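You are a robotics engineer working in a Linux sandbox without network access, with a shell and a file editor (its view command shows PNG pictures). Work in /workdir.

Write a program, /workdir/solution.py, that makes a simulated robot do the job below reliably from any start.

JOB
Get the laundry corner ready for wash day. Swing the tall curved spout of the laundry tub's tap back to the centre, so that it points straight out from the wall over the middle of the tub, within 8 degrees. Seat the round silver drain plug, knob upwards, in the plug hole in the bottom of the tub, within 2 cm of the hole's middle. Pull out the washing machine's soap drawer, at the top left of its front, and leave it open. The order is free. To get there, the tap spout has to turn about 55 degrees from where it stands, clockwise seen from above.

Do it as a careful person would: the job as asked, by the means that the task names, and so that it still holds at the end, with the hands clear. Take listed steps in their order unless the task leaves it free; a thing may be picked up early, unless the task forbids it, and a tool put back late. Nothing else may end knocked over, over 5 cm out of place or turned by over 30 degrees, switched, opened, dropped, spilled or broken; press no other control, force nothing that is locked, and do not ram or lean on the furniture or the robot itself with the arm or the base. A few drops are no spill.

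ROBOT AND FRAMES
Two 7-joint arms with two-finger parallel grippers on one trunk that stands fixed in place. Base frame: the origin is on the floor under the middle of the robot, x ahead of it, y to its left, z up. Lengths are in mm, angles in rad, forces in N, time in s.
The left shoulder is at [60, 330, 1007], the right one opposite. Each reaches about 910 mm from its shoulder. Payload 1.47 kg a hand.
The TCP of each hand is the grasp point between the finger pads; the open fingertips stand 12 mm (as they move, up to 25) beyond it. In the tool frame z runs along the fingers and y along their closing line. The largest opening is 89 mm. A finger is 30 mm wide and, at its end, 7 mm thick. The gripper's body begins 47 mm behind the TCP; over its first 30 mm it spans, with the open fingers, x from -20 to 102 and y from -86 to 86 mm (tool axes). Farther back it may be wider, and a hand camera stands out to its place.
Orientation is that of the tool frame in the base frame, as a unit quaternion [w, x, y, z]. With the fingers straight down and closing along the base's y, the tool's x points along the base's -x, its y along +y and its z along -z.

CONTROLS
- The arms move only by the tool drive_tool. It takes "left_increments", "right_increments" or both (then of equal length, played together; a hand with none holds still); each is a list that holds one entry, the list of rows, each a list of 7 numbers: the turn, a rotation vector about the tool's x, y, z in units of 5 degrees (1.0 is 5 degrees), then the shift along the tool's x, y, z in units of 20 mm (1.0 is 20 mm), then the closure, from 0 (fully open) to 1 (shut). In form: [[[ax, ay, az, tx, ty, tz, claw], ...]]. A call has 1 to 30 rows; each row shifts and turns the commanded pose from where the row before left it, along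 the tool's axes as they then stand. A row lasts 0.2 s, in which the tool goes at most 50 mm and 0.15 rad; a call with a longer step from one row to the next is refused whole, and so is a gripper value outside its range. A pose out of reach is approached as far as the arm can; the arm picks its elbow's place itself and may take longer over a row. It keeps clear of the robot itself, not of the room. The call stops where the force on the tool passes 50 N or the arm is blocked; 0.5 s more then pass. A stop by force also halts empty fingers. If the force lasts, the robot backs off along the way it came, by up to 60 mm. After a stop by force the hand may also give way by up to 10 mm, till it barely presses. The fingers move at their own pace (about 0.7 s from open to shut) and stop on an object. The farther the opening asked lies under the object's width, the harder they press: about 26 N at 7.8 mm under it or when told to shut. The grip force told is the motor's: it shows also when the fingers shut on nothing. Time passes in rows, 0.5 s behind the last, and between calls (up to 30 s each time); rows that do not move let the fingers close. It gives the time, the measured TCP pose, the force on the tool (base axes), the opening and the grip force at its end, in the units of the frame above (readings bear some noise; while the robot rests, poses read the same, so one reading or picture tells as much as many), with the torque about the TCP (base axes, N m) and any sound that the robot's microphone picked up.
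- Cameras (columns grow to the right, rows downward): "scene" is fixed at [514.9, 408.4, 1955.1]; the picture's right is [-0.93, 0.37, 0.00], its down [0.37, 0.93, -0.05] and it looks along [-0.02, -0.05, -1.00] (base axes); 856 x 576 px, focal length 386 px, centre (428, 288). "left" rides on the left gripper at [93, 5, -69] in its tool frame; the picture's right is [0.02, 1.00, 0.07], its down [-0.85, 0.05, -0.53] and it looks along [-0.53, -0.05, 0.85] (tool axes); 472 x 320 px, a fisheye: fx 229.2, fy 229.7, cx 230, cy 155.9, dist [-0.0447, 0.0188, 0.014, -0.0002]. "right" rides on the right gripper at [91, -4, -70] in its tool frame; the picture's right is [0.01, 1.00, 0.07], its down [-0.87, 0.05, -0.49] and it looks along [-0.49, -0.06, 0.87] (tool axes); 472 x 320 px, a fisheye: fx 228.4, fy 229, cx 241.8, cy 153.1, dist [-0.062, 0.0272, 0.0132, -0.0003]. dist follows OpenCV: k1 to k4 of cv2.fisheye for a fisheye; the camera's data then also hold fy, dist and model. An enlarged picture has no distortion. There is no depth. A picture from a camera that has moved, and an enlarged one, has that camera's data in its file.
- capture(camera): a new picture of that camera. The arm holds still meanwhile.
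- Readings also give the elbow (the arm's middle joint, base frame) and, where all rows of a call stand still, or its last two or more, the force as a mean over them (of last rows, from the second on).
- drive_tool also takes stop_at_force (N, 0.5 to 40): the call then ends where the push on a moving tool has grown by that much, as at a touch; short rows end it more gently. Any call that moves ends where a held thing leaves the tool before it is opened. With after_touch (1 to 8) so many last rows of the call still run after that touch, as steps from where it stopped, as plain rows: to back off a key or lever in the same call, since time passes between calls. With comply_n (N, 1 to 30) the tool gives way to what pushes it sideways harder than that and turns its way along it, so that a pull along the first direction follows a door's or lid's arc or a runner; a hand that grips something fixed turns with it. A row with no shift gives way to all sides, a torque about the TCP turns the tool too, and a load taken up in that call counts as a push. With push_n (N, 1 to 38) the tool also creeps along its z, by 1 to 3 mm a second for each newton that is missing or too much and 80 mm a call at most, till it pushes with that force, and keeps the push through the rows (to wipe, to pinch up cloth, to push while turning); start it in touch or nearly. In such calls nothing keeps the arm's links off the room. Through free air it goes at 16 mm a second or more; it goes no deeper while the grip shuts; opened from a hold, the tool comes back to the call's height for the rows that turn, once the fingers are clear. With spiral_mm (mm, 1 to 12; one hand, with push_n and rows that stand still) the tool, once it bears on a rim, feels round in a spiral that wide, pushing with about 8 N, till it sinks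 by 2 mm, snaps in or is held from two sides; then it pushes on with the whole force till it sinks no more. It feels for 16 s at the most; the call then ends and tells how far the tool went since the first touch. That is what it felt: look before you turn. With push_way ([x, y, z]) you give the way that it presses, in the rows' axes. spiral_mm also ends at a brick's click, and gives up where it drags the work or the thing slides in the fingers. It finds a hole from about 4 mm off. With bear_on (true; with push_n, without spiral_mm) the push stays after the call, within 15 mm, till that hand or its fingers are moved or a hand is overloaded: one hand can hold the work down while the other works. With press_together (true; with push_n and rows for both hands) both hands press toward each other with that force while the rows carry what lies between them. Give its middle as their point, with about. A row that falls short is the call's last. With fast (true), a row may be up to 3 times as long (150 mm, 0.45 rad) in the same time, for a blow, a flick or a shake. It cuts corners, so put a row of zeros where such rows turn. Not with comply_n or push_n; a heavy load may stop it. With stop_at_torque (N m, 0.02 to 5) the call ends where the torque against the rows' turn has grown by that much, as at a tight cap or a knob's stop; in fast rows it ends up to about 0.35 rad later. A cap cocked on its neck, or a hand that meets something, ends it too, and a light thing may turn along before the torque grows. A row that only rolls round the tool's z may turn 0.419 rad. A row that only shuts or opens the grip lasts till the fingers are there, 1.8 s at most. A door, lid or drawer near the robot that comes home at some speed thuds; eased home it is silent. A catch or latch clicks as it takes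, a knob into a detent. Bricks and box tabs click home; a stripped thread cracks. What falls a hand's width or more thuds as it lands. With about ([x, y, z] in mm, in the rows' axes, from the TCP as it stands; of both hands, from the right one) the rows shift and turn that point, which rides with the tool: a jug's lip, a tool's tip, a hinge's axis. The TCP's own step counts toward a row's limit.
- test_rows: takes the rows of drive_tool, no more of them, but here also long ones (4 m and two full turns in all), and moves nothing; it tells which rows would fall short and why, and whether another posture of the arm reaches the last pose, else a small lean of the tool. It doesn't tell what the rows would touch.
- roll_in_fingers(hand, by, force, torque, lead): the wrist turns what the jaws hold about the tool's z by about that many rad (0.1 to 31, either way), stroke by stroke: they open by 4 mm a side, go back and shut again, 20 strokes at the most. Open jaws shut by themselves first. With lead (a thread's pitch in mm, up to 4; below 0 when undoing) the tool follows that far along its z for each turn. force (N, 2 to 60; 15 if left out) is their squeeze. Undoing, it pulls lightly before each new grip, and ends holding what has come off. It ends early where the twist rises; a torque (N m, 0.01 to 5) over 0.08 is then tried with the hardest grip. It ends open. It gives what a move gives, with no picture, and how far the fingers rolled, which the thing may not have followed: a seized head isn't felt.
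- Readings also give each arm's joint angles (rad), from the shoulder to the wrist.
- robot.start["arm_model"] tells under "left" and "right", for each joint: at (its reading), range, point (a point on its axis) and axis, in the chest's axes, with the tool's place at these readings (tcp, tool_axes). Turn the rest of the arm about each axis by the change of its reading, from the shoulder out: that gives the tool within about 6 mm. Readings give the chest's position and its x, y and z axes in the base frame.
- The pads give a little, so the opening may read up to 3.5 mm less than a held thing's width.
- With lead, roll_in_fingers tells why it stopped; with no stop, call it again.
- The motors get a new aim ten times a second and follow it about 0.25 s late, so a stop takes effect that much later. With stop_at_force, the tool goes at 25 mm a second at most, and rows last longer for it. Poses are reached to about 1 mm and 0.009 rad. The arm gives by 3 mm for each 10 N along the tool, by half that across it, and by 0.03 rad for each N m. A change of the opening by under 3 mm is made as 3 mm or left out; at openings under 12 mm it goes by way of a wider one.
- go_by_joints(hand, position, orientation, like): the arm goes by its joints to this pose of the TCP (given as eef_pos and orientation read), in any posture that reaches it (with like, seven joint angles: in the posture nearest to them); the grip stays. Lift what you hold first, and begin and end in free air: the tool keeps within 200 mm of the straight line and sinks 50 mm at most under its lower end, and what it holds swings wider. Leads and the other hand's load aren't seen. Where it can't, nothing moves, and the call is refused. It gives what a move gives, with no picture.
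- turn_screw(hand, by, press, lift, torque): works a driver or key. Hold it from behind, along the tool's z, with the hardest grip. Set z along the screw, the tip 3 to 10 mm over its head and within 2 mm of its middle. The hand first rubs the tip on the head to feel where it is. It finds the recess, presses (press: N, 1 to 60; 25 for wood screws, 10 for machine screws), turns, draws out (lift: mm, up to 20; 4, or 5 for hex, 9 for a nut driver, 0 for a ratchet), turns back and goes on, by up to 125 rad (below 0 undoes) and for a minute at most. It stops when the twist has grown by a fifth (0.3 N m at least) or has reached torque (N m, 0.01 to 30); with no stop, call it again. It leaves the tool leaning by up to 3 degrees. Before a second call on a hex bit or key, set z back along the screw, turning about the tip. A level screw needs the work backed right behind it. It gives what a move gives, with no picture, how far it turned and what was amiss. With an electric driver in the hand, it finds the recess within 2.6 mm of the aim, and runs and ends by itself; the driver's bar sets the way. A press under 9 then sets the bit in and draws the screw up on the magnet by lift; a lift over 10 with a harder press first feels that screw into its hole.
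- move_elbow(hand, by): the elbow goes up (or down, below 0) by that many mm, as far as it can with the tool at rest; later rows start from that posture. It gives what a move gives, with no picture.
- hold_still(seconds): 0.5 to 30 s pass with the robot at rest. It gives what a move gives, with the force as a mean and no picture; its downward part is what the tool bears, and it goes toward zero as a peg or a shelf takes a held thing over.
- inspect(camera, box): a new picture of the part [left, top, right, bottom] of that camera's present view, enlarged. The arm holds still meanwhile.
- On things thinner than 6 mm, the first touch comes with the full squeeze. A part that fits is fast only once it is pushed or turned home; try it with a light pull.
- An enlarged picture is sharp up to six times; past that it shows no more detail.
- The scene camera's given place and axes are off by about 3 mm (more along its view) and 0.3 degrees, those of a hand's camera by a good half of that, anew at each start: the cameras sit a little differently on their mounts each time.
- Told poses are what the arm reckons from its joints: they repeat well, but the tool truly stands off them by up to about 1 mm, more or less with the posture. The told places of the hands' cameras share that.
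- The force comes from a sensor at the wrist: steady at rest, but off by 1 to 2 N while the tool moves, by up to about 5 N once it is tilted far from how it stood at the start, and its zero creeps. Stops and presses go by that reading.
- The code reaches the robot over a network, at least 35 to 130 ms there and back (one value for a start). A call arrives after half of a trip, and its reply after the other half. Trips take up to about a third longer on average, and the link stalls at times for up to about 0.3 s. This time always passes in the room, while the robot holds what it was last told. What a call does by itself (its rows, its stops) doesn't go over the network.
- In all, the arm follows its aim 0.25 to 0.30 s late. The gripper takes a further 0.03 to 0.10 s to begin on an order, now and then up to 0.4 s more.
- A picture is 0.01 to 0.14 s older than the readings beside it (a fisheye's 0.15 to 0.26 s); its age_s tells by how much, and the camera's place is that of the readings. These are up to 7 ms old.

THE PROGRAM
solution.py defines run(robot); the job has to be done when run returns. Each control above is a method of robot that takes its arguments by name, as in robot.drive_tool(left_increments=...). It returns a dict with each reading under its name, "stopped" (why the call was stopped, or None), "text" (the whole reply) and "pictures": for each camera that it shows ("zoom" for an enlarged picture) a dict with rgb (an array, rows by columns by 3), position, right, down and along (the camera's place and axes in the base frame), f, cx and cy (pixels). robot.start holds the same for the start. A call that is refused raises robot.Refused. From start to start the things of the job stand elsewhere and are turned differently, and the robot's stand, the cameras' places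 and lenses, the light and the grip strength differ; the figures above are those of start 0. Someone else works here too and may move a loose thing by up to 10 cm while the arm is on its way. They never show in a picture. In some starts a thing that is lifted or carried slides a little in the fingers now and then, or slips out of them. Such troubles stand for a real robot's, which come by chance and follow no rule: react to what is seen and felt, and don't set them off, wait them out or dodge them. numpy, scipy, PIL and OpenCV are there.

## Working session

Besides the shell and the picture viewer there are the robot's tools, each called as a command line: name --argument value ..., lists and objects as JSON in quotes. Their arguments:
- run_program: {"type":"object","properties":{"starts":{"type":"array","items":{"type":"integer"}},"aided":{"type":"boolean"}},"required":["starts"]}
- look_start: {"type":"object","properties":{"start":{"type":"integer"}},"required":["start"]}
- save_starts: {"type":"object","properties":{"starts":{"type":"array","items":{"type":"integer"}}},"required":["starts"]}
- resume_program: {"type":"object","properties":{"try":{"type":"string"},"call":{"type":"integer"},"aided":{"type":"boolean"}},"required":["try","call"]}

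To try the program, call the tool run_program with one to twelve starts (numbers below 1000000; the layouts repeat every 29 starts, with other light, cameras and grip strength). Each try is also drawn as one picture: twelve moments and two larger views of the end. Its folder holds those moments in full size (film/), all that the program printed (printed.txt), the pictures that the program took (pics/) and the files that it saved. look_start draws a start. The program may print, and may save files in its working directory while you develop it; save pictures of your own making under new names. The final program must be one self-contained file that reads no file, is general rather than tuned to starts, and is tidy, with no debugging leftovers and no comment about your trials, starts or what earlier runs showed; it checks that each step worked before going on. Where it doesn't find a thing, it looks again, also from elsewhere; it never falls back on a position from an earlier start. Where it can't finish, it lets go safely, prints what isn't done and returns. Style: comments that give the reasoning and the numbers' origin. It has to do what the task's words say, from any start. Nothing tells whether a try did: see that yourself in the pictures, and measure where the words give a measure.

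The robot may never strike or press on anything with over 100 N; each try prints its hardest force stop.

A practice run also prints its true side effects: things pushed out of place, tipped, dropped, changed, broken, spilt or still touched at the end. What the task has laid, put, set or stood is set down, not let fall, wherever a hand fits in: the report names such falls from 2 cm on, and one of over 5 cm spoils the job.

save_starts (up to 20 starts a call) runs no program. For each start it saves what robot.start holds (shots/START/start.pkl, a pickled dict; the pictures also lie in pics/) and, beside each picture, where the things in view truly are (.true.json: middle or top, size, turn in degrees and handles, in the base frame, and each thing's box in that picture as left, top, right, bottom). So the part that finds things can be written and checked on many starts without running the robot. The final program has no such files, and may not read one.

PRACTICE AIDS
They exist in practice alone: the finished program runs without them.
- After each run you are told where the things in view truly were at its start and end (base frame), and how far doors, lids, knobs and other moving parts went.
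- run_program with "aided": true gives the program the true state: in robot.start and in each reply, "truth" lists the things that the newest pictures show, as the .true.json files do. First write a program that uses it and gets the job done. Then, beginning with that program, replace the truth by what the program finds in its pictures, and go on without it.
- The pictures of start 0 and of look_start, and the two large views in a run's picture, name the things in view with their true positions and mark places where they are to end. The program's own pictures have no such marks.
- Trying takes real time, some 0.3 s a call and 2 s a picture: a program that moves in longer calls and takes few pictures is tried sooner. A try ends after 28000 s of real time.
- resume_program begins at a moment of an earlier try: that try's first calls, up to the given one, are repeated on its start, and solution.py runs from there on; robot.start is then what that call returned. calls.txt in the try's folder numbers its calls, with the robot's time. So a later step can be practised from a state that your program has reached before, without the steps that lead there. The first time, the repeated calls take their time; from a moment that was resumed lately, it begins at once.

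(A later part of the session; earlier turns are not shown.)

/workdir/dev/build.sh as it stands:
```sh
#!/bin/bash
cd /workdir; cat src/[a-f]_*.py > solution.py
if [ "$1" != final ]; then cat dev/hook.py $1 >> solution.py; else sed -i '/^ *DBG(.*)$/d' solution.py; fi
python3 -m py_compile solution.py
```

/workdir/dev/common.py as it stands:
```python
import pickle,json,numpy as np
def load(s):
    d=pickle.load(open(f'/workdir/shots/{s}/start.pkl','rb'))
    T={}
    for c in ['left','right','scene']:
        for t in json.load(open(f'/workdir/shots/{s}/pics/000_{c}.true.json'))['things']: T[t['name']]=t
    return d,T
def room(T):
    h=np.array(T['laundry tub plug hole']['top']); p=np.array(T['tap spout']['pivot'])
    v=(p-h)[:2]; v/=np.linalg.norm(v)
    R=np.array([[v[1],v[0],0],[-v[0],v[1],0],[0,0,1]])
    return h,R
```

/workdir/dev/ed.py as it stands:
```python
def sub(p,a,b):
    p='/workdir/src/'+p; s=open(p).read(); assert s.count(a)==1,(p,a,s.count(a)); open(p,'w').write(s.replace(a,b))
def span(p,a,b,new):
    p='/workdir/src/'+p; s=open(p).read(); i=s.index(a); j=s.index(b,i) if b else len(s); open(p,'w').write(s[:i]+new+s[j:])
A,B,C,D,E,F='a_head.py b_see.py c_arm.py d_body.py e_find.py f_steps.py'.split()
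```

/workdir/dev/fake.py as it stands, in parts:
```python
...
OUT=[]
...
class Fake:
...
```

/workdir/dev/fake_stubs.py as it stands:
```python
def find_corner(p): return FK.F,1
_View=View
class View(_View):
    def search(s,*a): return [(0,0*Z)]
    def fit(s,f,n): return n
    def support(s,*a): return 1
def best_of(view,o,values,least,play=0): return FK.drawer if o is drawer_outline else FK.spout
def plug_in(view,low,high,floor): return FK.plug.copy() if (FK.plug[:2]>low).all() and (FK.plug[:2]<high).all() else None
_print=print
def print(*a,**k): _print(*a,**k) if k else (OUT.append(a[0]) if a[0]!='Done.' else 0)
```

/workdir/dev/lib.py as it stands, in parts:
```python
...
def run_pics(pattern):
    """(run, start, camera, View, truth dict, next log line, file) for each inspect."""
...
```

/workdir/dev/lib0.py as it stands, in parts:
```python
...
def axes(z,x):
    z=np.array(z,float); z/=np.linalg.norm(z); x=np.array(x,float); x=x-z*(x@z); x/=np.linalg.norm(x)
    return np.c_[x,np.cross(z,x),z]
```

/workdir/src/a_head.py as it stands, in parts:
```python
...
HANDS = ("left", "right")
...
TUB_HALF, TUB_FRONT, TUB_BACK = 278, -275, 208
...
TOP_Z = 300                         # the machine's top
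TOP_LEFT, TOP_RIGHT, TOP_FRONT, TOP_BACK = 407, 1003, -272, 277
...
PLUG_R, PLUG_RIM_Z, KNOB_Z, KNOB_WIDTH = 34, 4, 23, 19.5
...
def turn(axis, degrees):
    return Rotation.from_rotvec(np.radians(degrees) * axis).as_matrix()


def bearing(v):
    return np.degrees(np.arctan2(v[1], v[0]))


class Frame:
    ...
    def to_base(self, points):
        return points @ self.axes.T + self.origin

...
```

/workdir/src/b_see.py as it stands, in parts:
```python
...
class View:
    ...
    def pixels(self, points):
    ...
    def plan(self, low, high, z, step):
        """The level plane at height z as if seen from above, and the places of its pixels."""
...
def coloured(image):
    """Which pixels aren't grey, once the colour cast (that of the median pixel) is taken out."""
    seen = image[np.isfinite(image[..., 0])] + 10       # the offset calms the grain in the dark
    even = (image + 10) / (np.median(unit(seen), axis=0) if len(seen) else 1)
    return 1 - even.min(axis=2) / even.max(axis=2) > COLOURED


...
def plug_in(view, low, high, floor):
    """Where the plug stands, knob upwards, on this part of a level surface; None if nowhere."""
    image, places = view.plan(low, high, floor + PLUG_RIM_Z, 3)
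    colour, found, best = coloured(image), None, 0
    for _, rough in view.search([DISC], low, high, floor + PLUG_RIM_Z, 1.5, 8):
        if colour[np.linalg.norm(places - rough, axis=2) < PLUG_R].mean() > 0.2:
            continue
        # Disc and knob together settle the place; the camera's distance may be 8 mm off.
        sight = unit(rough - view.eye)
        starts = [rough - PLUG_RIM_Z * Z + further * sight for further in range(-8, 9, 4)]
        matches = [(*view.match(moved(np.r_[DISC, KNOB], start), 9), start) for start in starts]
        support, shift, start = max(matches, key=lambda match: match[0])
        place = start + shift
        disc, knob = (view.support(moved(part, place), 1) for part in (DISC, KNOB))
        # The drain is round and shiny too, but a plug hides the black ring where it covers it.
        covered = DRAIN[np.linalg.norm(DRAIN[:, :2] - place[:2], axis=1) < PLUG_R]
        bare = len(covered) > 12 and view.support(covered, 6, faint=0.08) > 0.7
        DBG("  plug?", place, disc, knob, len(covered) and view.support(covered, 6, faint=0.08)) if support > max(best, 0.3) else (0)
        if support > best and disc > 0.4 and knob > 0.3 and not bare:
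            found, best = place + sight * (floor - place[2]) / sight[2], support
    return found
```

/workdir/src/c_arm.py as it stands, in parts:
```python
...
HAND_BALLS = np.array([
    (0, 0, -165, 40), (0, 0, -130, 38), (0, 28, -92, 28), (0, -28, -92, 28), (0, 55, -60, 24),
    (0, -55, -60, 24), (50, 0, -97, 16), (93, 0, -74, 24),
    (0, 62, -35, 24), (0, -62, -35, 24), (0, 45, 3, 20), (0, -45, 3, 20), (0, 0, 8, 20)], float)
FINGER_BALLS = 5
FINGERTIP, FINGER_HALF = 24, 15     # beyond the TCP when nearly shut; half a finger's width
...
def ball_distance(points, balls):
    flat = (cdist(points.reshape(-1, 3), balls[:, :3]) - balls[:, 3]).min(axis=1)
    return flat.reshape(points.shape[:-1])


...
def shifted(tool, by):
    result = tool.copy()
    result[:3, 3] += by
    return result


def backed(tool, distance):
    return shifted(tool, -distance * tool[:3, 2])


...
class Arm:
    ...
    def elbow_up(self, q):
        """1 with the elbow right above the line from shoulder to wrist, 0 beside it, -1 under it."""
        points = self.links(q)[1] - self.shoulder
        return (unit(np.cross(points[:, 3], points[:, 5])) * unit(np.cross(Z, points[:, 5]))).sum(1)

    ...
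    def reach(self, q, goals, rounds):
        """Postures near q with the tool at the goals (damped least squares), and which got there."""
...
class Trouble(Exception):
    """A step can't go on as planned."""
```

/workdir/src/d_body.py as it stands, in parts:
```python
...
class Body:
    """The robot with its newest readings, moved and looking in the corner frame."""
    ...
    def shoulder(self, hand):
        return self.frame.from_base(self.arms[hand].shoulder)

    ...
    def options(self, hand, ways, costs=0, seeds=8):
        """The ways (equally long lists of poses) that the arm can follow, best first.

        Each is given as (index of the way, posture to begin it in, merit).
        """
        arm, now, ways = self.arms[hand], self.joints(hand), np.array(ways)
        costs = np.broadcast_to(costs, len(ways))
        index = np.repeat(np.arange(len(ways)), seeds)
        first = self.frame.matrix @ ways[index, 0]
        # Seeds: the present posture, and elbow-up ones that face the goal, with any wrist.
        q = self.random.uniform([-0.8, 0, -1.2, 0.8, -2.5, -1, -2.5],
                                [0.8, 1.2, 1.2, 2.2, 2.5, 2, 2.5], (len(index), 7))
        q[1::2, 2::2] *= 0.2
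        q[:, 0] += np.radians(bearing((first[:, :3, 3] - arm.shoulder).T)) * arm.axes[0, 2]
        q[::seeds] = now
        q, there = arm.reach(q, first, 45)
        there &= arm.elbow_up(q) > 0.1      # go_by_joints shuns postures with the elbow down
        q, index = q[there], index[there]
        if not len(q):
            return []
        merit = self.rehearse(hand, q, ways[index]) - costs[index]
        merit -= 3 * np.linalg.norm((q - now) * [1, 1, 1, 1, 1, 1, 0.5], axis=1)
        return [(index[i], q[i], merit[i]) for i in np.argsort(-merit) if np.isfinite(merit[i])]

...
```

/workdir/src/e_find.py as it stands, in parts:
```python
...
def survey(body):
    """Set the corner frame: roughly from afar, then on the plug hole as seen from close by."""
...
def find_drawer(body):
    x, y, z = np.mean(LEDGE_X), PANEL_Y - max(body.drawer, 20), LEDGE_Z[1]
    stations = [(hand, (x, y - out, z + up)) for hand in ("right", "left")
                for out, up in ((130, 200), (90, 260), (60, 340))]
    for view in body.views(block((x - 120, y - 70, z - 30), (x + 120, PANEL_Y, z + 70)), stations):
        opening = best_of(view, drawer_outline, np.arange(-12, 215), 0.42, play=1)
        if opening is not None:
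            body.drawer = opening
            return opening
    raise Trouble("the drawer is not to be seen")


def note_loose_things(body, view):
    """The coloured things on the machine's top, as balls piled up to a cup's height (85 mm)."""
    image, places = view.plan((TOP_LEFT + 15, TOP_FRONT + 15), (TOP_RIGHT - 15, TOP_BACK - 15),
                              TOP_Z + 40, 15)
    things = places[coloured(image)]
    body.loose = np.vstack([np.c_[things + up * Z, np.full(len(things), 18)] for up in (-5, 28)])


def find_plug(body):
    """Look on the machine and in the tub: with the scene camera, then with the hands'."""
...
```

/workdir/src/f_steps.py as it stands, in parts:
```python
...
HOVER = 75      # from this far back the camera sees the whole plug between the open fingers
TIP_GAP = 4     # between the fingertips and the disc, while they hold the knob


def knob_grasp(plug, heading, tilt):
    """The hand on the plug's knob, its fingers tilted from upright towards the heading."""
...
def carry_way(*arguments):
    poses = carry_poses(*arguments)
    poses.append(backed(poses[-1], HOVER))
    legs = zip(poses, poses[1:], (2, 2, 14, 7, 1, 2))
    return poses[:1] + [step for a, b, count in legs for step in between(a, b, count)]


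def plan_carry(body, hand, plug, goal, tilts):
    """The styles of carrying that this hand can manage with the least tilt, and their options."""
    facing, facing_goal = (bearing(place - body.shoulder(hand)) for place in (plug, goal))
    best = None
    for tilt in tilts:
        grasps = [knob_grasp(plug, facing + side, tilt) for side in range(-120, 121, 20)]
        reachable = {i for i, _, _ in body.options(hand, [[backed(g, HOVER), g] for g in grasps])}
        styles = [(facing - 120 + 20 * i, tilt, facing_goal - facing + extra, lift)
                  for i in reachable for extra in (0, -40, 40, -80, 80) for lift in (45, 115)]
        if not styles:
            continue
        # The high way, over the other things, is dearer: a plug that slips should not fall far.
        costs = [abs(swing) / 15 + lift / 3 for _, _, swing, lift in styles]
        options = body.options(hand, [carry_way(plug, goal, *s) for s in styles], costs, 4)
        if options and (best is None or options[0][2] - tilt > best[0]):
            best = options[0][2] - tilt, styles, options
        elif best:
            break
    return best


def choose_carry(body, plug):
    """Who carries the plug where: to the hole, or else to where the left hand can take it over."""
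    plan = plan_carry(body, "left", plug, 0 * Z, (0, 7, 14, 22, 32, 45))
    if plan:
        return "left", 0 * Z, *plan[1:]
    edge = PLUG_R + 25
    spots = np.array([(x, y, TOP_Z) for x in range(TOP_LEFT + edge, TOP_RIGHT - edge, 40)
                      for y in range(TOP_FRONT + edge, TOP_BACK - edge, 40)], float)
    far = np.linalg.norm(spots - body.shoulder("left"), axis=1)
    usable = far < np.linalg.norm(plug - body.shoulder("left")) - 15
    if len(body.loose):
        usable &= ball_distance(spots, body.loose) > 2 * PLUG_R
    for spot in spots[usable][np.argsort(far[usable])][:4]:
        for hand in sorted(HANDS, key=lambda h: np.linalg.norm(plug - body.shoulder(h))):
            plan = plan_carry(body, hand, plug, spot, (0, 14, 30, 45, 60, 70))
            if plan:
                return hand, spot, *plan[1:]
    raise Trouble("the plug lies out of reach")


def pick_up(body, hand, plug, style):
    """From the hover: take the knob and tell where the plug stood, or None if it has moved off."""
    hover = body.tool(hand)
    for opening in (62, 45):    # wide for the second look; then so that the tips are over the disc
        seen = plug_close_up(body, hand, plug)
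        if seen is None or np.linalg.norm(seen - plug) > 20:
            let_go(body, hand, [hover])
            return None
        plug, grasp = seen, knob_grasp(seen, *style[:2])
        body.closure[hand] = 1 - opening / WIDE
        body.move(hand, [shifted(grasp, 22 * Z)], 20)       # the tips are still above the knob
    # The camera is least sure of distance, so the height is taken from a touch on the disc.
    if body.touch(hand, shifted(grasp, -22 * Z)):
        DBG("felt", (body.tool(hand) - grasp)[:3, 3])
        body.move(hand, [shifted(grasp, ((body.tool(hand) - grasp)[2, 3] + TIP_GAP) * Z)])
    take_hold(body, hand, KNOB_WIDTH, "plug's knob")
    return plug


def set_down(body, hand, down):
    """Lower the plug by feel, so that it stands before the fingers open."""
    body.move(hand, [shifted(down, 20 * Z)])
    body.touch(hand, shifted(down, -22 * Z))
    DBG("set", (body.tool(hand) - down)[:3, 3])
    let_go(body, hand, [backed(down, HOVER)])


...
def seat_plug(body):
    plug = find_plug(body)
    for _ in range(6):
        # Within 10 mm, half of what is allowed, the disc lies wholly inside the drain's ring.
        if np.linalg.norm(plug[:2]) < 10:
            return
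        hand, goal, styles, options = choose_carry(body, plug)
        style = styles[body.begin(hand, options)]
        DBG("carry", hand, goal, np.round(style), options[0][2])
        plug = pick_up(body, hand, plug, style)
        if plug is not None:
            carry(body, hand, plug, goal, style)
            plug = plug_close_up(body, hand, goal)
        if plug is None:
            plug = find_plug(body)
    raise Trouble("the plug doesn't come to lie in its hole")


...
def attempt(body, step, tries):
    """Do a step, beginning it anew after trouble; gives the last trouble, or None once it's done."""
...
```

View /workdir/dev/m.png

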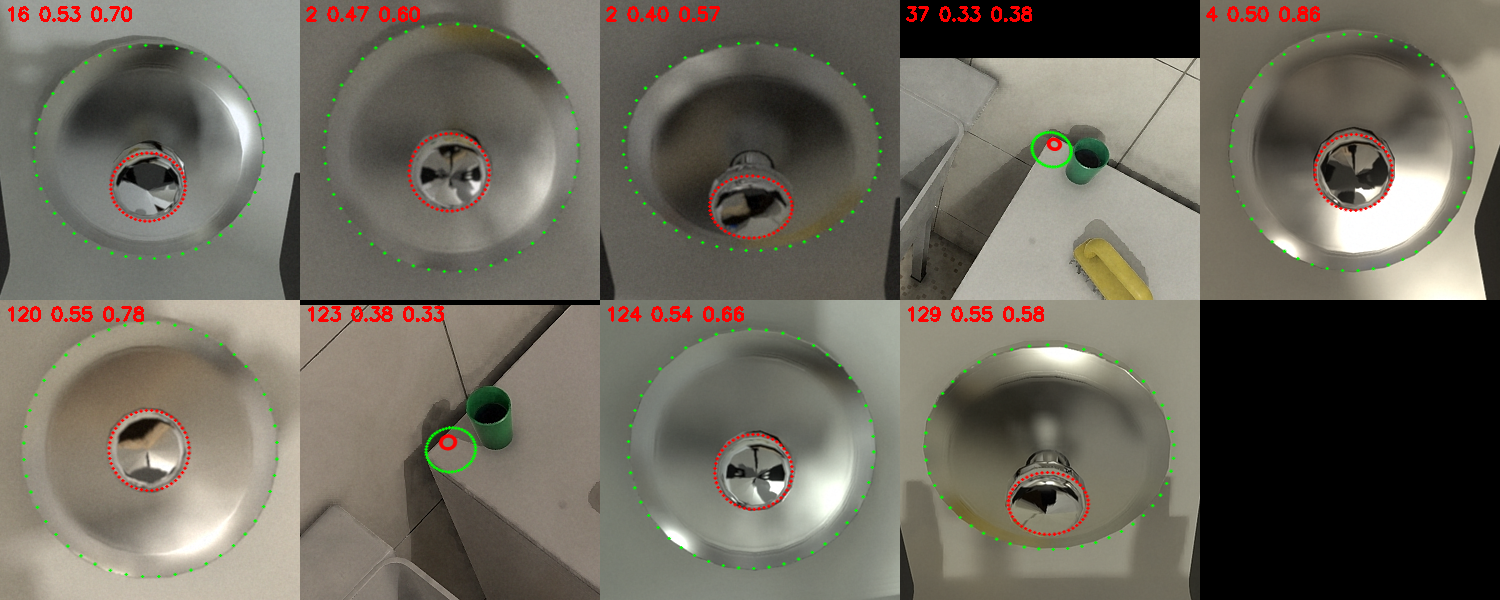

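```bash
cd /workdir && python3 - <<'EOF'
exec(open('dev/ed.py').read())
sub(B,"        if support > best and disc > 0.4 and knob > 0.3 and not bare:\n",
"        # Chrome mirrors its surroundings, so either part alone may be faint.\n        if support > best and min(disc, knob) > 0.28 and disc + knob > 0.87 and not bare:\n")
sub(E,"np.arange(-12, 215), 0.42, play=1)","np.arange(-12, 215), 0.37, play=1)")
sub(D,"""        there &= arm.elbow_up(q) > 0.1      # go_by_joints shuns postures with the elbow down
""","""        # go_by_joints shuns postures with the elbow down, and is loath to take level ones.
        there &= arm.elbow_up(q) > 0.1
""")
sub(D,"""        merit -= 3 * np.linalg.norm((q - now)""","""        merit -= 30 * np.maximum(0.5 - arm.elbow_up(q), 0)
        merit -= 3 * np.linalg.norm((q - now)""")
sub(F,"shifted(down, 20 * Z)","shifted(down, 25 * Z)")
EOF
cd dev; cat > t_mv.py <<'EOF'
from lib import *
np.set_printoptions(precision=0)
last={}
for run,s,cam,v,T,nxt,f in run_pics(sys.argv[1]):
    if cam!='scene' or nxt.startswith('best'): continue
    im,pl=v.plan((TOP_LEFT+15,TOP_FRONT+15),(TOP_RIGHT-15,TOP_BACK-15),TOP_Z+40,4)
    c=v.pixels(np.array([700,0,300.]))/v.rgb.shape[1::-1]
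    if abs(c-.5).max()>.3: continue
    n,lab,st,ce=cv2.connectedComponentsWithStats(coloured(im).astype(np.uint8))
    last.setdefault(run,[]).append(sorted((int(pl[0,0,0]+4*c[0]),int(pl[0,0,1]+4*c[1]),int(a)) for c,a in zip(ce[1:],st[1:,4]) if a>3))
for k,v in last.items(): print(k,v[0],v[-1])
EOF
OMP_NUM_THREADS=1 python3 t_mv.py '01[67]*' 2>/dev/null
```

```text
016_start104 [(539, 41, 544), (646, 220, 255)] [(539, 41, 541), (646, 220, 256), (982, -179, 6)]
016_start12 [(590, -30, 579), (597, 153, 220), (979, 58, 4), (981, -122, 4), (981, -50, 8), (982, -189, 39), (982, -88, 9), (982, 177, 6), (983, -148, 4), (984, 85, 4), (984, 137, 11)] [(590, -30, 580), (597, 153, 218), (981, -51, 5), (981, 120, 11), (981, 179, 8), (982, -190, 42)]
016_start16 [(450, 204, 176), (590, 54, 545)] [(450, 205, 178), (590, 54, 545), (986, -217, 5)]
016_start2 [(498, 191, 276), (553, -63, 16), (640, 11, 618), (978, -108, 4), (980, -222, 57), (982, -2, 4)] [(498, 191, 280), (640, 11, 618), (980, -221, 61), (980, 37, 14), (981, -53, 10)]
016_start37 [(479, 229, 150), (610, 76, 618)] [(479, 229, 149), (610, 76, 618)]
016_start4 [(549, 31, 541), (659, 196, 167), (951, 248, 106)] [(549, 31, 541), (659, 196, 167), (952, 247, 109)]
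016_start41 [(590, -31, 551), (597, 154, 178), (983, -209, 5), (983, -116, 5), (984, -166, 11), (984, 174, 6), (986, -41, 5)] [(590, -31, 553), (597, 154, 177), (983, -208, 6), (984, -167, 12), (985, -39, 7), (985, 173, 7)]
017_start120 [(550, 32, 576), (656, 198, 189), (986, -251, 4)] [(550, 32, 575), (656, 198, 188), (986, -251, 4)]
017_start122 [(539, 8, 591), (631, 175, 273)] [(539, 8, 591), (631, 175, 274)]
017_start123 [(498, 224, 245), (524, -107, 6), (575, -12, 565), (978, -234, 6), (981, -198, 32)] [(498, 224, 248), (575, -12, 566), (979, -229, 13), (982, -192, 23)]
017_start124 [(480, 231, 206), (611, 76, 696), (977, -225, 9)] [(480, 230, 203), (611, 76, 697), (978, -227, 10), (979, -196, 7)]
017_start125 [(623, 80, 642), (694, 220, 244)] [(623, 80, 641), (694, 220, 246)]
017_start126 [(515, 163, 201), (543, 19, 526)] [(515, 163, 203), (543, 19, 524)]
017_start127 [(450, 197, 188), (588, -22, 534), (984, -234, 7)] [(450, 197, 190), (588, -22, 537), (984, -234, 7)]
017_start128 [(590, -30, 631), (594, 154, 254), (984, -253, 5)] [(590, -30, 631), (594, 154, 252), (984, -253, 5), (986, -219, 4)]
017_start129 [(542, 20, 557), (589, 227, 201)] [(542, 20, 559), (589, 227, 201)]
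017_start130 [(559, 32, 547), (598, 227, 207)] [(559, 32, 547), (598, 226, 209)]
```

```bash
cd /workdir && python3 - <<'EOF'
exec(open('dev/ed.py').read())
sub(C,"- balls[:, 3]).min(axis=1)\n","- balls[:, 3]).min(axis=1, initial=np.inf)\n")
sub(E,"    things = places[coloured(image)]\n","    colour = coloured(image)\n    things = places[colour & (cv2.blur(1.0 * colour, (3, 3)) > 0.3)]    # lone specks are reflections\n")
sub(F,"def plan_carry(",'''def crowding(body, way):
    """How deep the fingers and the plug in them reach into the loose things, summed over a way."""
    balls, way = np.vstack([HAND_BALLS[-FINGER_BALLS:], (0, 0, FINGERTIP, PLUG_R)]), np.array(way)
    centres = np.einsum("nab,jb->nja", way[:, :3, :3], balls[:, :3]) + way[:, None, :3, 3]
    return (balls[:, 3] - ball_distance(centres, body.loose)).max(axis=1, initial=0).sum()


def plan_carry(''')
sub(F,"""        costs = [abs(swing) / 15 + lift / 3 for _, _, swing, lift in styles]
        options = body.options(hand, [carry_way(plug, goal, *s) for s in styles], costs, 4)
""","""        ways = [carry_way(plug, goal, *style) for style in styles]
        costs = [abs(swing) / 15 + lift / 3 + 2 * crowding(body, way)
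                 for (_, _, swing, lift), way in zip(styles, ways)]
        options = body.options(hand, ways, costs, 4)
""")
sub(F,"""    if len(body.loose):
        usable &= ball""","""    usable &= ball""")
EOF
cat > dev/fake2.py <<'EOF'
"""plug shifted at random; only the plug step"""
import sys; A_=sys.argv[:]; __name__='x'
exec(open('/workdir/dev/fake.py').read())
rng=np.random.default_rng(int(A_[1])); _carry=carry
def carry(body,hand,plug,goal,style):
    P=np.linspace(plug,goal,80); P[:,2]=plug[2]+style[3]+5
    OUT.append('clr%.0f/%.0f'%(ball_distance(P,body.loose).min()-PLUG_R,crowding(body,carry_way(plug,goal,*style)))); _carry(body,hand,plug,goal,style)
for k in range(int(A_[2])):
    n=int(rng.integers(120)); FK=Fake(n); OUT.clear(); t=time.time(); b=Body(FK); survey(b); find_plug(b)
    while 1:
        p=FK.plug+rng.uniform(60,100)*turn(Z,rng.uniform(0,360))@X
        if TOP_LEFT+35<p[0]<TOP_RIGHT-35 and p[1]>TOP_FRONT+35 and ball_distance((p+35*Z)[None],b.loose)[0]>15: break
    FK.plug=p; r=attempt(b,seat_plug,2)
    print(n,'%.0f'%FK.F.numbers[3],p[:2],'FAIL' if r else 'ok','%.0fs'%(time.time()-t),'|'.join(OUT).replace('  ',' ').replace('.','').replace('[0 0 0] ',''),flush=True)
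EOF
export OMP_NUM_THREADS=1; (python3 dev/fake2.py 0 30 > dev/f0.txt 2>&1 &  python3 dev/fake2.py 1 30 > dev/f1.txt 2>&1; wait); cat dev/f0.txt dev/f1.txt | cut -c1-200
```

```text
102 -51 [ 680. -162.] ok 2s left [ 49 32 -22 45] 22|clr23/0
76 -87 [ 713. -213.] ok 6s right [ 466 -213 300] [ 94  0 -12 45] 33|clr189/0|left [20 7 2 45] 22|clr212/0
77 -50 [ 539. -234.] ok 3s left [ 86  0 -20 45] 30|clr131/0
109 -49 [ 635. -165.] ok 3s left [ 26  7 -16 45] 28|clr101/0
91 -49 [ 800. -130.] ok 5s right [ 466 -213 300] [ 69 45 -17 45] 15|clr117/0|left [113  0 16 45] 31|clr172/0
87 -47 [505.  45.] ok 2s left [ 8 32 1 45] -19|clr10/14
69 -40 [ 509. -221.] ok 3s left [149  0 18 45] 31|clr92/0
86 -46 [ 657. -148.] ok 2s left [ 28  7 -15 45] 26|clr56/0
80 -49 [ 483. -225.] ok 3s left [150  0 15 45] 31|clr184/0
68 -38 [623.   1.] ok 5s left [ 466 -213 300] [ 99 60 -7 115] -56|clr17/15|left [ 12  0 -20 45] 30|clr126/0
85 -50 [ 662. -182.] ok 2s left [24 22 20 45] 25|clr17/0
74 -47 [609. -43.] ok 3s left [ 82 22 -24 45] 26|clr15/0
80 -49 [ 480. -164.] ok 3s left [154  0 10 45] 31|clr136/0
40 -40 [459. -79.] ok 2s left [162  0  5 45] 23|clr32/0
92 -44 [ 536. -149.] ok 3s left [93 0 15 45] 30|clr104/0
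6 -50 [ 558. -152.] ok 2s left [33 14 11 45] 28|clr45/0
107 -40 [ 515. -149.] ok 3s left [155  0 16 45] 31|clr85/0
35 -50 [ 569. -169.] ok 2s left [32 14 12 45] 28|clr56/0
91 -49 [ 899. -230.] ok 5s right [ 466 -213 300] [60 30 -9 45] 17|clr162/0|left [133  0 16 45] 31|clr172/0
111 -44 [543.  79.] ok 1s left [87 32 43 45] -11|clr25/0
72 -41 [ 637. -179.] ok 2s left [ 27  7 -17 45] 27|clr50/0
113 -38 [ 641. -189.] ok 2s left [26 22 19 45] 28|clr39/0
33 -49 [ 920. -227.] ok 5s right [ 466 -213 300] [39 45 -7 45] 29|clr162/0|left [93 0 16 45] 31|clr173/0
88 -50 [ 769. -228.] ok 4s right [ 466 -213 300] [ 64 30 -18 45] 24|clr165/0|left [150  0  9 45] 31|clr192/0
44 -51 [ 521. -167.] ok 3s left [-65  0 12 45] 30|clr74/0
106 -50 [ 541. -210.] ok 3s left [88 0 18 45] 30|clr107/0
97 -38 [692. -79.] ok 3s left [ 12 32 20 115] 3|clr0/0
87 -47 [459.  59.] ok 3s left [32 22 -3 45] 28|clr42/0
25 -45 [ 740. -177.] ok 2s left [25 22 -9 45] 27|clr123/0
106 -50 [ 540. -209.] ok 3s left [88 0 18 45] 30|clr106/0
56 -50 [691. -50.] ok 5s left [ 466 -213 300] [52 45 -2 45] -7|clr49/0|left [70 0 15 45] 29|clr100/0
61 -49 [683. -15.] ok 2s left [ -5 32 -22 45] -389|clr-36/184
104 -52 [663. -35.] ok 3s left [ 54 32 -25 115] -26|clr1/0
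50 -48 [ 586. -100.] ok 2s left [ 54 22 -31 45] 16|clr26/0
103 -92 [480.  -8.] ok 4s right [ 466 -213 300] [216  0  5 45] 19|clr1/1|left [20 14 1 45] 15|clr179/0
90 -49 [690. -19.] ok 5s left [ 466 -213 300] [ 14 30 -84 45] -17|clr9/3|left [-49  0 22 45] 34|clr158/0
14 -41 [580. -63.] ok 3s left [ 97 32 53 115] -85|clr5/40
54 -45 [ 686. -158.] ok 2s left [ 28  7 -12 45] 25|clr122/0
2 -89 [491. -70.] ok 5s left [ 48 32 -44 45] -9|clr55/0|left [ 4 7 40 45] 21|clr536/0
90 -49 [ 817. -129.] ok 1s left [ 24 45 29 115] -46|clr33/0
11 -40 [ 513. -183.] ok 3s left [12 0 15 45] 28|clr57/0
86 -46 [ 778. -170.] ok 2s left [ 43 32 -10 45] 21|clr53/0
50 -48 [598. -90.] ok 3s left [54 32 9 45] 12|clr16/0
74 -47 [ 481. -126.] ok 3s left [105  0 14 45] 32|clr109/0
92 -44 [ 507. -137.] ok 3s left [95 0 12 45] 31|clr106/0
102 -51 [ 518. -186.] ok 3s left [154  0 13 45] 30|clr78/0
80 -49 [ 597. -112.] ok 2s left [33 22 12 45] 27|clr67/0
61 -49 [ 683. -190.] ok 2s left [ 23  7 -11 45] 24|clr75/0
91 -49 [ 884. -175.] ok 5s right [ 466 -213 300] [ 63 45 -11 45] 22|clr145/0|left [133  0 16 45] 31|clr172/0
94 -46 [ 599. -200.] ok 3s left [ 48  7 -18 45] 29|clr81/0
100 -45 [ 526. -181.] ok 3s left [91 0 19 45] 31|clr105/0
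105 -87 [ 734. -233.] ok 6s right [ 466 -213 300] [52 0 -9 45] 34|clr198/0|left [20 7 2 45] 24|clr218/0
119 -4 [ 676. -158.] ok 3s left [72 0 -8 45] 30|clr37/0
33 -49 [ 915. -229.] ok 5s right [ 466 -213 300] [39 45 -8 45] 29|clr163/0|left [93 0 16 45] 31|clr173/0
107 -40 [ 483. -171.] ok 3s left [95 0 16 45] 32|clr113/0
18 -42 [ 750. -110.] ok 2s left [ 29 45 102 45] -8|clr47/0
43 -41 [ 622. -175.] ok 2s left [ 28  7 -17 45] 28|clr46/0
75 -52 [663. -50.] ok 3s left [ 59 32 -24 115] 3|clr4/0
106 -50 [ 515. -236.] ok 3s left [87 0 19 45] 31|clr134/0
104 -52 [739. -16.] ok 6s left [ 466 -213 300] [33 45 -2 45] 7|clr72/0|left [31 0 19 45] 31|clr140/0
```

```bash
cd /workdir && python3 - <<'EOF'
exec(open('dev/ed.py').read())
span(F,"def plan_carry(","def pick_up(",'''def plan_carry(body, hand, plug, goal):
    """How this hand can best carry the plug there, tilting no more than it must to reach.

    Gives a merit (-inf if it can't), the styles of carrying and their options.
    """
    facing, facing_goal = (bearing(place - body.shoulder(hand)) for place in (plug, goal))
    headings = facing + np.arange(-120, 121, 20)
    best = -np.inf, [], []
    for tilt in (0, 7, 14, 22, 32, 45, 60):
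        grasps = [knob_grasp(plug, heading, tilt) for heading in headings]
        reachable = {i for i, _, _ in body.options(hand, [[backed(g, HOVER), g] for g in grasps])}
        styles = [(headings[i], tilt, facing_goal - facing + extra, lift)
                  for i in reachable for extra in (0, -40, 40, -80, 80) for lift in (45, 115)]
        if not styles:
            continue
        ways = [carry_way(plug, goal, *style) for style in styles]
        # The high way, over the other things, is dearer: a plug that slips should not fall far.
        costs = [tilt + abs(swing) / 15 + lift / 3 + 2 * crowding(body, way)
                 for (_, _, swing, lift), way in zip(styles, ways)]
        options = body.options(hand, ways, costs, 4)
        if options and options[0][2] > best[0]:
            best = options[0][2], styles, options
        elif best[0] > EASY:
            break
    return best


def choose_carry(body, plug):
    """Who carries the plug where: to the hole, or else to where the left hand can take it over."""
    edge = PLUG_R + 25
    spots = np.array([(x, y, TOP_Z) for x in range(TOP_LEFT + edge, TOP_RIGHT - edge, 40)
                      for y in range(TOP_FRONT + edge, TOP_BACK - edge, 40)], float)
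    far = np.linalg.norm(spots - body.shoulder("left"), axis=1)
    usable = far < np.linalg.norm(plug - body.shoulder("left")) - 15
    usable &= (ball_distance(spots, body.loose) > 2 * PLUG_R) & (plug[0] > TUB_HALF)
    relays = itertools.product(spots[usable][np.argsort(far[usable])][:3], HANDS[::-1])
    plans = []
    for goal, hand in [(0 * Z, "left"), *relays]:
        plans.append((*plan_carry(body, hand, plug, goal), hand, goal))
        if plans[-1][0] > EASY:
            break
    merit, *plan = max(plans, key=lambda entry: entry[0])
    if merit == -np.inf:
        raise Trouble("the plug lies out of reach")
    return plan


''')
sub(F,"hand, goal, styles, options = choose_carry","styles, options, hand, goal = choose_carry")
sub(F,"while they hold the knob\n","while they hold the knob\nEASY = -40      # the merit of a low carry with fair room and a tilt of 45 degrees\n")
EOF
export OMP_NUM_THREADS=1; sed -i 's/n=int(rng.integers(120))/n=int(rng.choice([1,4,17,26,104,61,2,16,41,37,76,12,3,5,6,73,32]))/' dev/fake2.py; (python3 dev/fake2.py 2 25 > dev/f0.txt 2>&1 &  python3 dev/fake2.py 3 25 > dev/f1.txt 2>&1; wait); cat dev/f0.txt dev/f1.txt | sed 's/\[ 466 -213 300\]/R/' | cut -c1-200
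```

```text
6 -50 [ 642. -187.] ok 2s left [ 28 22 -24 45] -5|clr53/0
104 -52 [ 690. -123.] ok 3s left [28 22 22 45] 0|clr20/0
5 -89 [ 576. -198.] ok 6s right R [126  0 13 45] 33|clr138/0|left [18 14 2 45] 17|clr192/0
3 -4 [ 681. -164.] ok 4s left [51 0 -8 45] 30|clr52/0
61 -49 [660. -78.] ok 6s right R [81 45 14 45] -17|clr24/0|left [ 91  0 -18 45] 31|clr165/0
37 -86 [544.  20.] ok 13s right [ 466 -173 300] [70 7 8 45] -41|clr-2/16|left [ 0 22 0 45] 10|clr203/0
6 -50 [643. -51.] ok 8s left [ 466 -173 300] [76 60 0 45] -50|clr22/0|left [156  0  8 45] 30|clr87/0
12 -39 [ 772. -165.] ok 5s left [78 0 6 45] 32|clr1/0
12 -39 [808. -77.] ok 5s left [ 2  0  2 115] 8|clr0/0
73 -51 [ 518. -161.] ok 2s left [31 14 6 45] 11|clr70/0
37 -86 [511.  77.] ok 8s right [ 466 -173 300] [ 52 45  6 115] -89|clr17/21|left [20 22 0 45] 10|clr203/0
12 -39 [ 897. -205.] ok 5s left [48 0 16 45] 29|clr9/0
41 -84 [ 787. -233.] ok 7s right R [134  0 -7 45] 33|clr93/0|left [45 7 3 45] 5|clr141/0
12 -39 [ 770. -168.] ok 5s left [78 0 6 45] 32|clr3/0
5 -89 [ 466. -146.] ok 2s left [ 42 22 -42 45] 3|clr132/0
76 -87 [707. -78.] ok 6s right R [178  0 -16 45] 31|clr83/0|left [40 7 2 45] 16|clr212/0
104 -52 [ 723. -144.] ok 3s left [ 46 32 -16 45] -10|clr30/0
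4 -49 [ 754. -147.] ok 6s right R [72 45 20 45] -18|clr124/0|left [92 0 16 45] 31|clr173/0
12 -39 [871. -88.] ok 6s left [ 18  7  6 115] -1|clr0/0
32 -49 [748. -44.] ok 6s right R [75 60 19 45] -38|clr47/0|left [ 91  0 -18 45] 31|clr158/0
5 -89 [ 577. -213.] ok 2s left [ 33 32 -33 45] -39|clr151/0
76 -87 [ 766. -102.] ok 6s right R [133  0 -11 45] 32|clr122/0|left [40 7 2 45] 16|clr212/0
104 -52 [ 684. -140.] ok 3s left [ 27 22 -17 45] 4|clr32/0
16 -92 [ 594. -111.] ok 5s right R [-34  0 15 45] 30|clr69/0|left [20 14 1 45] 1|clr172/0
5 -89 [ 592. -199.] ok 6s right R [164  0 15 45] 33|clr135/0|left [18 14 2 45] 17|clr192/0
5 -89 [ 582. -174.] ok 6s right R [106  0 14 45] 33|clr114/0|left [18 14 2 45] 17|clr192/0
4 -49 [ 748. -198.] ok 2s left [ 23 32 106 45] -14|clr93/0
104 -52 [809. -27.] FAIL 4s seat_plug: the plug lies out of reach|seat_plug: the plug lies out of reach
17 -52 [666. -94.] ok 2s left [ 36 22 -21 115] -19|clr12/0
16 -92 [ 513. -163.] ok 2s left [ 61 32 -39 45] -29|clr111/0
16 -92 [ 491. -161.] ok 2s left [22 32 -0 45] -29|clr115/0
6 -50 [ 673. -131.] ok 5s right R [75 45 14 45] -30|clr98/0|left [133  0 11 45] 31|clr120/0
104 -52 [714. -19.] ok 7s left R [53 45 -3 45] -21|clr66/0|left [131  0 19 45] 30|clr140/0
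1 -50 [ 622. -201.] ok 2s left [26 32 94 45] -10|clr142/0
73 -51 [ 702. -161.] ok 4s right R [69 45 15 45] -18|clr87/0|left [150  0  7 45] 25|clr132/0
104 -52 [805. -45.] ok 6s right [ 506 -213 300] [71 60 20 45] -45|clr109/0|left [129  0 -19 45] 31|clr126/0
3 -4 [ 799. -141.] ok 3s left [28 22 -5 45] 5|clr18/1
73 -51 [588. -97.] ok 4s right R [77 60 7 45] -36|clr15/0|left [110  0  7 45] 25|clr132/0
26 -38 [ 636. -194.] ok 2s left [26 14 19 45] 8|clr48/0
32 -49 [796. -47.] ok 6s left R [49 60 2 45] -39|clr63/0|left [ 51  0 -18 45] 28|clr158/0
3 -4 [646. -47.] ok 7s left R [-19  7 -41 45] -1|clr1/1|left [-60  0 23 45] 35|clr158/0
73 -51 [ 662. -230.] ok 5s right R [69 22 15 45] 8|clr133/0|left [130  0  7 45] 24|clr132/0
41 -84 [ 779. -186.] ok 7s right R [136  0 -9 45] 33|clr69/0|left [45 7 3 45] 5|clr141/0
2 -89 [ 561. -144.] ok 7s right R [133  0 11 45] 33|clr91/0|left [22 7 3 45] 16|clr185/0
2 -89 [ 480. -113.] ok 2s left [ 46 22 -42 45] -15|clr93/0
73 -51 [ 653. -233.] ok 5s right R [70 22 14 45] 9|clr134/0|left [130  0  7 45] 25|clr132/0
73 -51 [ 678. -193.] ok 4s right R [69 32 15 45] -4|clr112/0|left [130  0  7 45] 25|clr132/0
32 -49 [ 803. -120.] ok 6s right R [ 70 32 -16 45] -13|clr101/0|left [ 91  0 -18 45] 31|clr158/0
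76 -87 [ 648. -111.] ok 6s right R [143  0 -21 45] 32|clr91/0|left [40 7 2 45] 16|clr212/0
1 -50 [ 719. -150.] ok 5s right R [69 45 16 45] -27|clr103/0|left [130  0  9 45] 31|clr205/0
```

```bash
cd /workdir && python3 - <<'EOF'
exec(open('dev/ed.py').read())
sub(F,"(0, 7, 14, 22, 32, 45, 60):","(0, 7, 14, 22, 32, 45, 60, 70, 80):")
EOF
export OMP_NUM_THREADS=1; sed -e 's/rng.choice(\[[0-9,]*\])/rng.choice([1,4,17,26,104,6,73])/; s/rng.uniform(60,100)\*turn(Z,rng.uniform(0,360))/100*turn(Z,rng.uniform(10,100))/' dev/fake2.py > dev/fake3.py; (python3 dev/fake3.py 2 12 > dev/f0.txt 2>&1 &  python3 dev/fake3.py 3 12 > dev/f1.txt 2>&1; wait); cat dev/f0.txt dev/f1.txt | sed 's/\[ 466 -213 300\]/R/' | cut -c1-200
```

```text
6 -50 [694. -61.] ok 9s left R [54 70 -0 45] -73|clr57/0|left [153  0 11 45] 28|clr121/0
4 -49 [ 836. -109.] FAIL 6s seat_plug: the plug lies out of reach|seat_plug: the plug lies out of reach
26 -38 [ 763. -145.] ok 10s left [ 506 -213 300] [25 60 44 45] -41|clr82/0|left [109  0 16 45] 31|clr102/0
1 -50 [ 729. -120.] FAIL 5s seat_plug: the plug lies out of reach|seat_plug: the plug lies out of reach
73 -51 [ 710. -152.] ok 4s right R [68 45 16 45] -26|clr81/0|left [150  0  7 45] 25|clr132/0
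4 -49 [ 906. -152.] ok 8s right [ 466 -173 300] [ 62 60 -11 45] -48|clr113/0|left [96 0 13 45] 32|clr139/0
4 -49 [ 873. -121.] FAIL 5s seat_plug: the plug lies out of reach|seat_plug: the plug lies out of reach
104 -52 [833. -45.] FAIL 5s seat_plug: the plug lies out of reach|seat_plug: the plug lies out of reach
6 -50 [648. -27.] FAIL 6s seat_plug: the plug lies out of reach|seat_plug: the plug lies out of reach
26 -38 [ 786. -160.] FAIL 5s seat_plug: the plug lies out of reach|seat_plug: the plug lies out of reach
4 -49 [ 812. -109.] ok 8s right R [69 60 23 45] -48|clr112/0|left [92 0 16 45] 31|clr173/0
104 -52 [773.  10.] FAIL 5s seat_plug: the plug lies out of reach|seat_plug: the plug lies out of reach
6 -50 [699. -69.] ok 9s left [ 466 -173 300] [33 60 3 45] -68|clr55/0|left [36 0 8 45] 29|clr87/0
1 -50 [ 717. -117.] ok 7s right [ 506 -213 300] [70 60 13 45] -49|clr71/0|left [49 7 11 45] 23|clr188/0
73 -51 [ 708. -147.] ok 4s right R [69 45 15 45] -32|clr76/0|left [150  0  7 45] 25|clr132/0
104 -52 [807. -10.] FAIL 6s seat_plug: the plug lies out of reach|seat_plug: the plug lies out of reach
104 -52 [833. -44.] FAIL 6s seat_plug: the plug lies out of reach|seat_plug: the plug lies out of reach
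26 -38 [ 743. -138.] ok 7s left R [26 45 5 45] -30|clr71/0|left [51 0 14 45] 31|clr118/0
1 -50 [ 774. -145.] ok 7s right [ 506 -213 300] [66 60 17 45] -44|clr111/0|left [49 7 11 45] 23|clr188/0
1 -50 [ 759. -133.] ok 6s right [ 506 -213 300] [67 60 15 45] -51|clr98/0|left [49 7 11 45] 23|clr188/0
17 -52 [787.   3.] FAIL 5s seat_plug: the plug lies out of reach|seat_plug: the plug lies out of reach
26 -38 [ 743. -138.] ok 6s left R [26 45 5 45] -30|clr71/0|left [51 0 14 45] 31|clr118/0
6 -50 [695. -63.] ok 9s left R [53 70 0 45] -73|clr59/0|left [153  0 11 45] 28|clr121/0
73 -51 [650. -85.] FAIL 5s seat_plug: the plug lies out of reach|seat_plug: the plug lies out of reach
```

```bash
cd /workdir && cat > dev/t_far.py <<'EOF'
import sys; __name__='x'
exec(open('/workdir/dev/fake.py').read())
for n,p in ((4,(836,-109)),(1,(729,-120)),(104,(833,-45)),(6,(648,-27)),(26,(786,-160)),(104,(773,10)),(17,(787,3)),(73,(650,-85))):
    FK=Fake(n); b=Body(FK); survey(b); find_plug(b); p=np.r_[p,300.]; o=[]
    for h in HANDS:
        f=bearing(p-b.shoulder(h)); r=[]
        for tilt in (32,45,60,70,80):
            G=[knob_grasp(p,f+s,tilt) for s in range(-40,41,10)]
            a=b.arms[h]; q=np.tile([0,1.2,0,.8,0,.5,0.],(len(G)*4,1)); q[:,0]=np.radians(bearing(b.frame.to_base(p)-a.shoulder))*a.axes[0,2]; q[:,4]=np.tile([0,1.5,-1.5,2.8],len(G))
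            ik=a.reach(q,np.repeat(b.frame.matrix@np.array(G),4,0),80)[1].sum()
            r.append('%d:%d/%d'%(tilt,ik,len(b.options(h,[[backed(g,HOVER),g] for g in G]))))
        o.append('%s %.0f '%(h[0],np.linalg.norm(p+23*Z-b.shoulder(h)))+' '.join(r))
    print(n,p[:2],*o,'| orig %.0f'%min(np.linalg.norm(FK.plug+23*Z-b.shoulder(h)) for h in HANDS))
EOF
OMP_NUM_THREADS=1 python3 dev/t_far.py; grep -h -E 'plug\?|^carry' runs/017_start12[17]/log.txt | head -20
```

```text
  plug? [ 507.1 -221.3  307.5] 0.76 0.44 0
carry left [0. 0. 0.] [88.  0. 19. 45.] 31.08
  plug? [ 513.6 -226.5  299.9] 0.88 0.75 0
  plug? [ 579.2 -165.9  307.6] 0.68 0.69 0
carry left [0. 0. 0.] [30.  7. 17. 45.] 28.61
  plug? [ 583.9 -172.9  296.3] 0.58 0.82 0
  plug? [ 586.5 -171.8  303.4] 0.76 0.62 0
  plug? [ 1.3  0.1 -0.8] 0.68 0.77 0.12
  plug? [ 1.9  0.3 -0. ] 0.70 0.80 0.12
  plug? [ 1.5  3.4 -3.9] 0.75 0.49 0.15
  plug? [ 2.   2.8 -0.8] 0.75 0.51 0.17
  plug? [ 442.9 -170.4  303.9] 0.76 0.70 0
carry left [0. 0. 0.] [96.  0. 10. 45.] 31.98
  plug? [ 444.8 -170.4  301.2] 0.86 0.73 0
  plug? [ 513.2 -195.5  307.9] 0.74 0.81 0
carry left [0. 0. 0.] [-70.   0.  16.  45.] 29.13
  plug? [ 518.2 -195.8  300.5] 0.79 0.67 0
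  plug? [ 517.7 -194.6  300. ] 0.83 0.49 0
  plug? [ 0.3  1.6 -0.1] 0.77 0.54 0.07
  plug? [-2.5  0.1 -6. ] 0.67 0.64 0.13
```

```bash
cd /workdir && sed -i 's/for h in HANDS))$/for h in HANDS),flush=True)/' dev/t_far.py; OMP_NUM_THREADS=1 python3 dev/t_far.py
```

```text
4 [ 836. -109.] l 951 32:0/0 45:0/0 60:0/0 70:0/0 80:0/0 r 923 32:0/0 45:0/0 60:0/0 70:0/0 80:0/0 | orig 828
1 [ 729. -120.] l 943 32:0/0 45:0/0 60:0/0 70:0/0 80:0/0 r 916 32:0/0 45:0/0 60:1/3 70:9/4 80:0/0 | orig 818
104 [833. -45.] l 956 32:0/0 45:0/0 60:0/0 70:0/0 80:0/0 r 919 32:0/0 45:0/0 60:0/0 70:0/0 80:0/0 | orig 853
6 [648. -27.] l 895 32:0/0 45:0/0 60:28/5 70:28/5 80:25/1 r 983 32:0/0 45:0/0 60:0/0 70:0/0 80:0/0 | orig 814
26 [ 786. -160.] l 919 32:0/0 45:0/0 60:0/0 70:0/0 80:0/0 r 987 32:0/0 45:0/0 60:0/0 70:0/0 80:0/0 | orig 831
104 [773.  10.] l 932 32:0/0 45:0/0 60:0/0 70:0/0 80:0/0 r 952 32:0/0 45:0/0 60:0/0 70:0/0 80:0/0 | orig 853
17 [787.   3.] l 929 32:0/0 45:0/0 60:0/0 70:0/0 80:0/0 r 987 32:0/0 45:0/0 60:0/0 70:0/0 80:0/0 | orig 842
73 [650. -85.] l 916 32:0/0 45:0/0 60:1/0 70:5/0 80:0/0 r 929 32:0/0 45:0/0 60:0/0 70:0/0 80:0/0 | orig 830
```

```bash
cd /workdir && export OMP_NUM_THREADS=1; sed -e 's/rng.choice(\[[0-9,]*\])/rng.integers(120)/; s/    FK.plug=p; r=/    p=np.r_[rng.uniform((-215,-210),(215,145)),0]; FK.plug=p; r=/' dev/fake2.py > dev/fake3.py; (python3 dev/fake3.py 2 14 > dev/f0.txt 2>&1 &  python3 dev/fake3.py 3 14 > dev/f1.txt 2>&1; wait); cat dev/f0.txt dev/f1.txt | sed 's/\[ 466 -213 300\]/R/; s/|clr.*//' | cut -c1-100;  (python3 dev/fake.py 0 > dev/f0.txt 2>&1 &  python3 dev/fake.py 1 > dev/f1.txt 2>&1; wait); cat dev/f0.txt dev/f1.txt | grep -c ' ok '; cat dev/f0.txt dev/f1.txt | grep -E 'FAIL|:|^(1|104|4|17|26|6) ' | cut -c1-200
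```

```text
100 -45 [-175.    3.] ok 2s left [ 29  0 -19 45] 4
31 -43 [-150.  -56.] ok 3s left [ 30  0 -18 45] 29
81 -51 [201.  32.] FAIL 3s seat_plug: the plug lies out of reach|seat_plug: the plug lies out of rea
80 -49 [-66. -29.] ok 4s left [212  0 -7 45] 32
83 -45 [182. -43.] ok 1s left [150  0 20 45] 7
106 -50 [-170. -138.] ok 3s left [230 32 -24 45] -6
53 -44 [ 87. -48.] ok 4s left [79 0 11 45] 31
106 -50 [-141. -146.] ok 3s left [227 22 -20 45] 7
94 -46 [ 143. -175.] ok 1s left [-33 14 -17 45] -15
72 -41 [ 52. -31.] ok 3s left [204  0  6 45] 30
53 -44 [-168. -190.] ok 2s left [218 32 -28 45] -30
112 -45 [ -78. -193.] ok 1s left [215 32 -11 45] -34
88 -50 [-212. -157.] ok 2s left [206 45 -66 45] -48
46 -52 [-85.   8.] ok 4s left [184  0 -9 45] 32
97 -38 [  35. -177.] ok 2s left [-33 22  5 45] -18
10 -38 [-166.  -71.] ok 3s left [33 0 19 45] 20
106 -50 [ 69. 121.] ok 2s left [121 32  5 45] -36
62 -49 [142.  23.] ok 3s left [154  0 15 45] 31
0 -46 [-171.   92.] ok 2s left [124 22 -16 45] -13
81 -51 [-152.   38.] ok 2s left [ 29  0 -15 45] 30
95 -41 [ 27. -68.] ok 3s left [159  0  4 45] 31
35 -50 [-137.   55.] ok 3s left [ 37  0 -13 45] 29
21 -48 [-127.   92.] ok 3s left [215  0 -13 45] 12
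90 -49 [53.  5.] ok 3s left [186  0  6 45] 31
60 -89 [-192.  -79.] FAIL 1s seat_plug: the plug lies out of reach|seat_plug: the plug lies out of r
116 -46 [-123.   95.] ok 3s left [220  0 -11 45] 12
59 -50 [150. 133.] ok 2s left [90 45 50 45] -52
15 -51 [19. 41.] ok 3s left [-35  0  2 45] 32
44
4 -49 ok 10s 38 26 right [ 466 -213 300] [ 65 32 -14 45] -2|left [0 0 0] [112  0 16 45] 31|left 0 (0, 15, 1) 31|right ledge 190 (15, 0, -1) 22
6 -50 ok 7s 28 25 left [0 0 0] [53 32 91 45] -10|left 0 (-50, 0, 1) 25|right ledge 190 (15, 0, -1) 23
26 -38 ok 6s 29 25 left [0 0 0] [21 32 24 45] -11|left 0 (0, 15, 1) 35|right ledge 190 (0, 0, 1) 42
104 -52 ok 10s 34 26 right [ 466 -213 300] [95 45 20 45] -17|left [0 0 0] [151  0 -21 45] 31|left 0 (0, 15, 1) 37|right ledge 190 (30, 0, 1) 13
1 -50 ok 9s 32 22 right [ 466 -213 300] [88 32 17 45] -2|left [0 0 0] [150  0  9 45] 31|left 0 (-10, 15, 1) 32|right ledge 190 (15, 0, -1) 41
17 -52 ok 10s 39 27 right [ 466 -213 300] [79 45 19 45] -35|left [0 0 0] [118  0 17 45] 32|left 0 (0, 15, 1) 33|right ledge 190 (30, 0, 1) 32
```

```bash
cd /workdir && dev/build.sh
```

```text
(no output)
```

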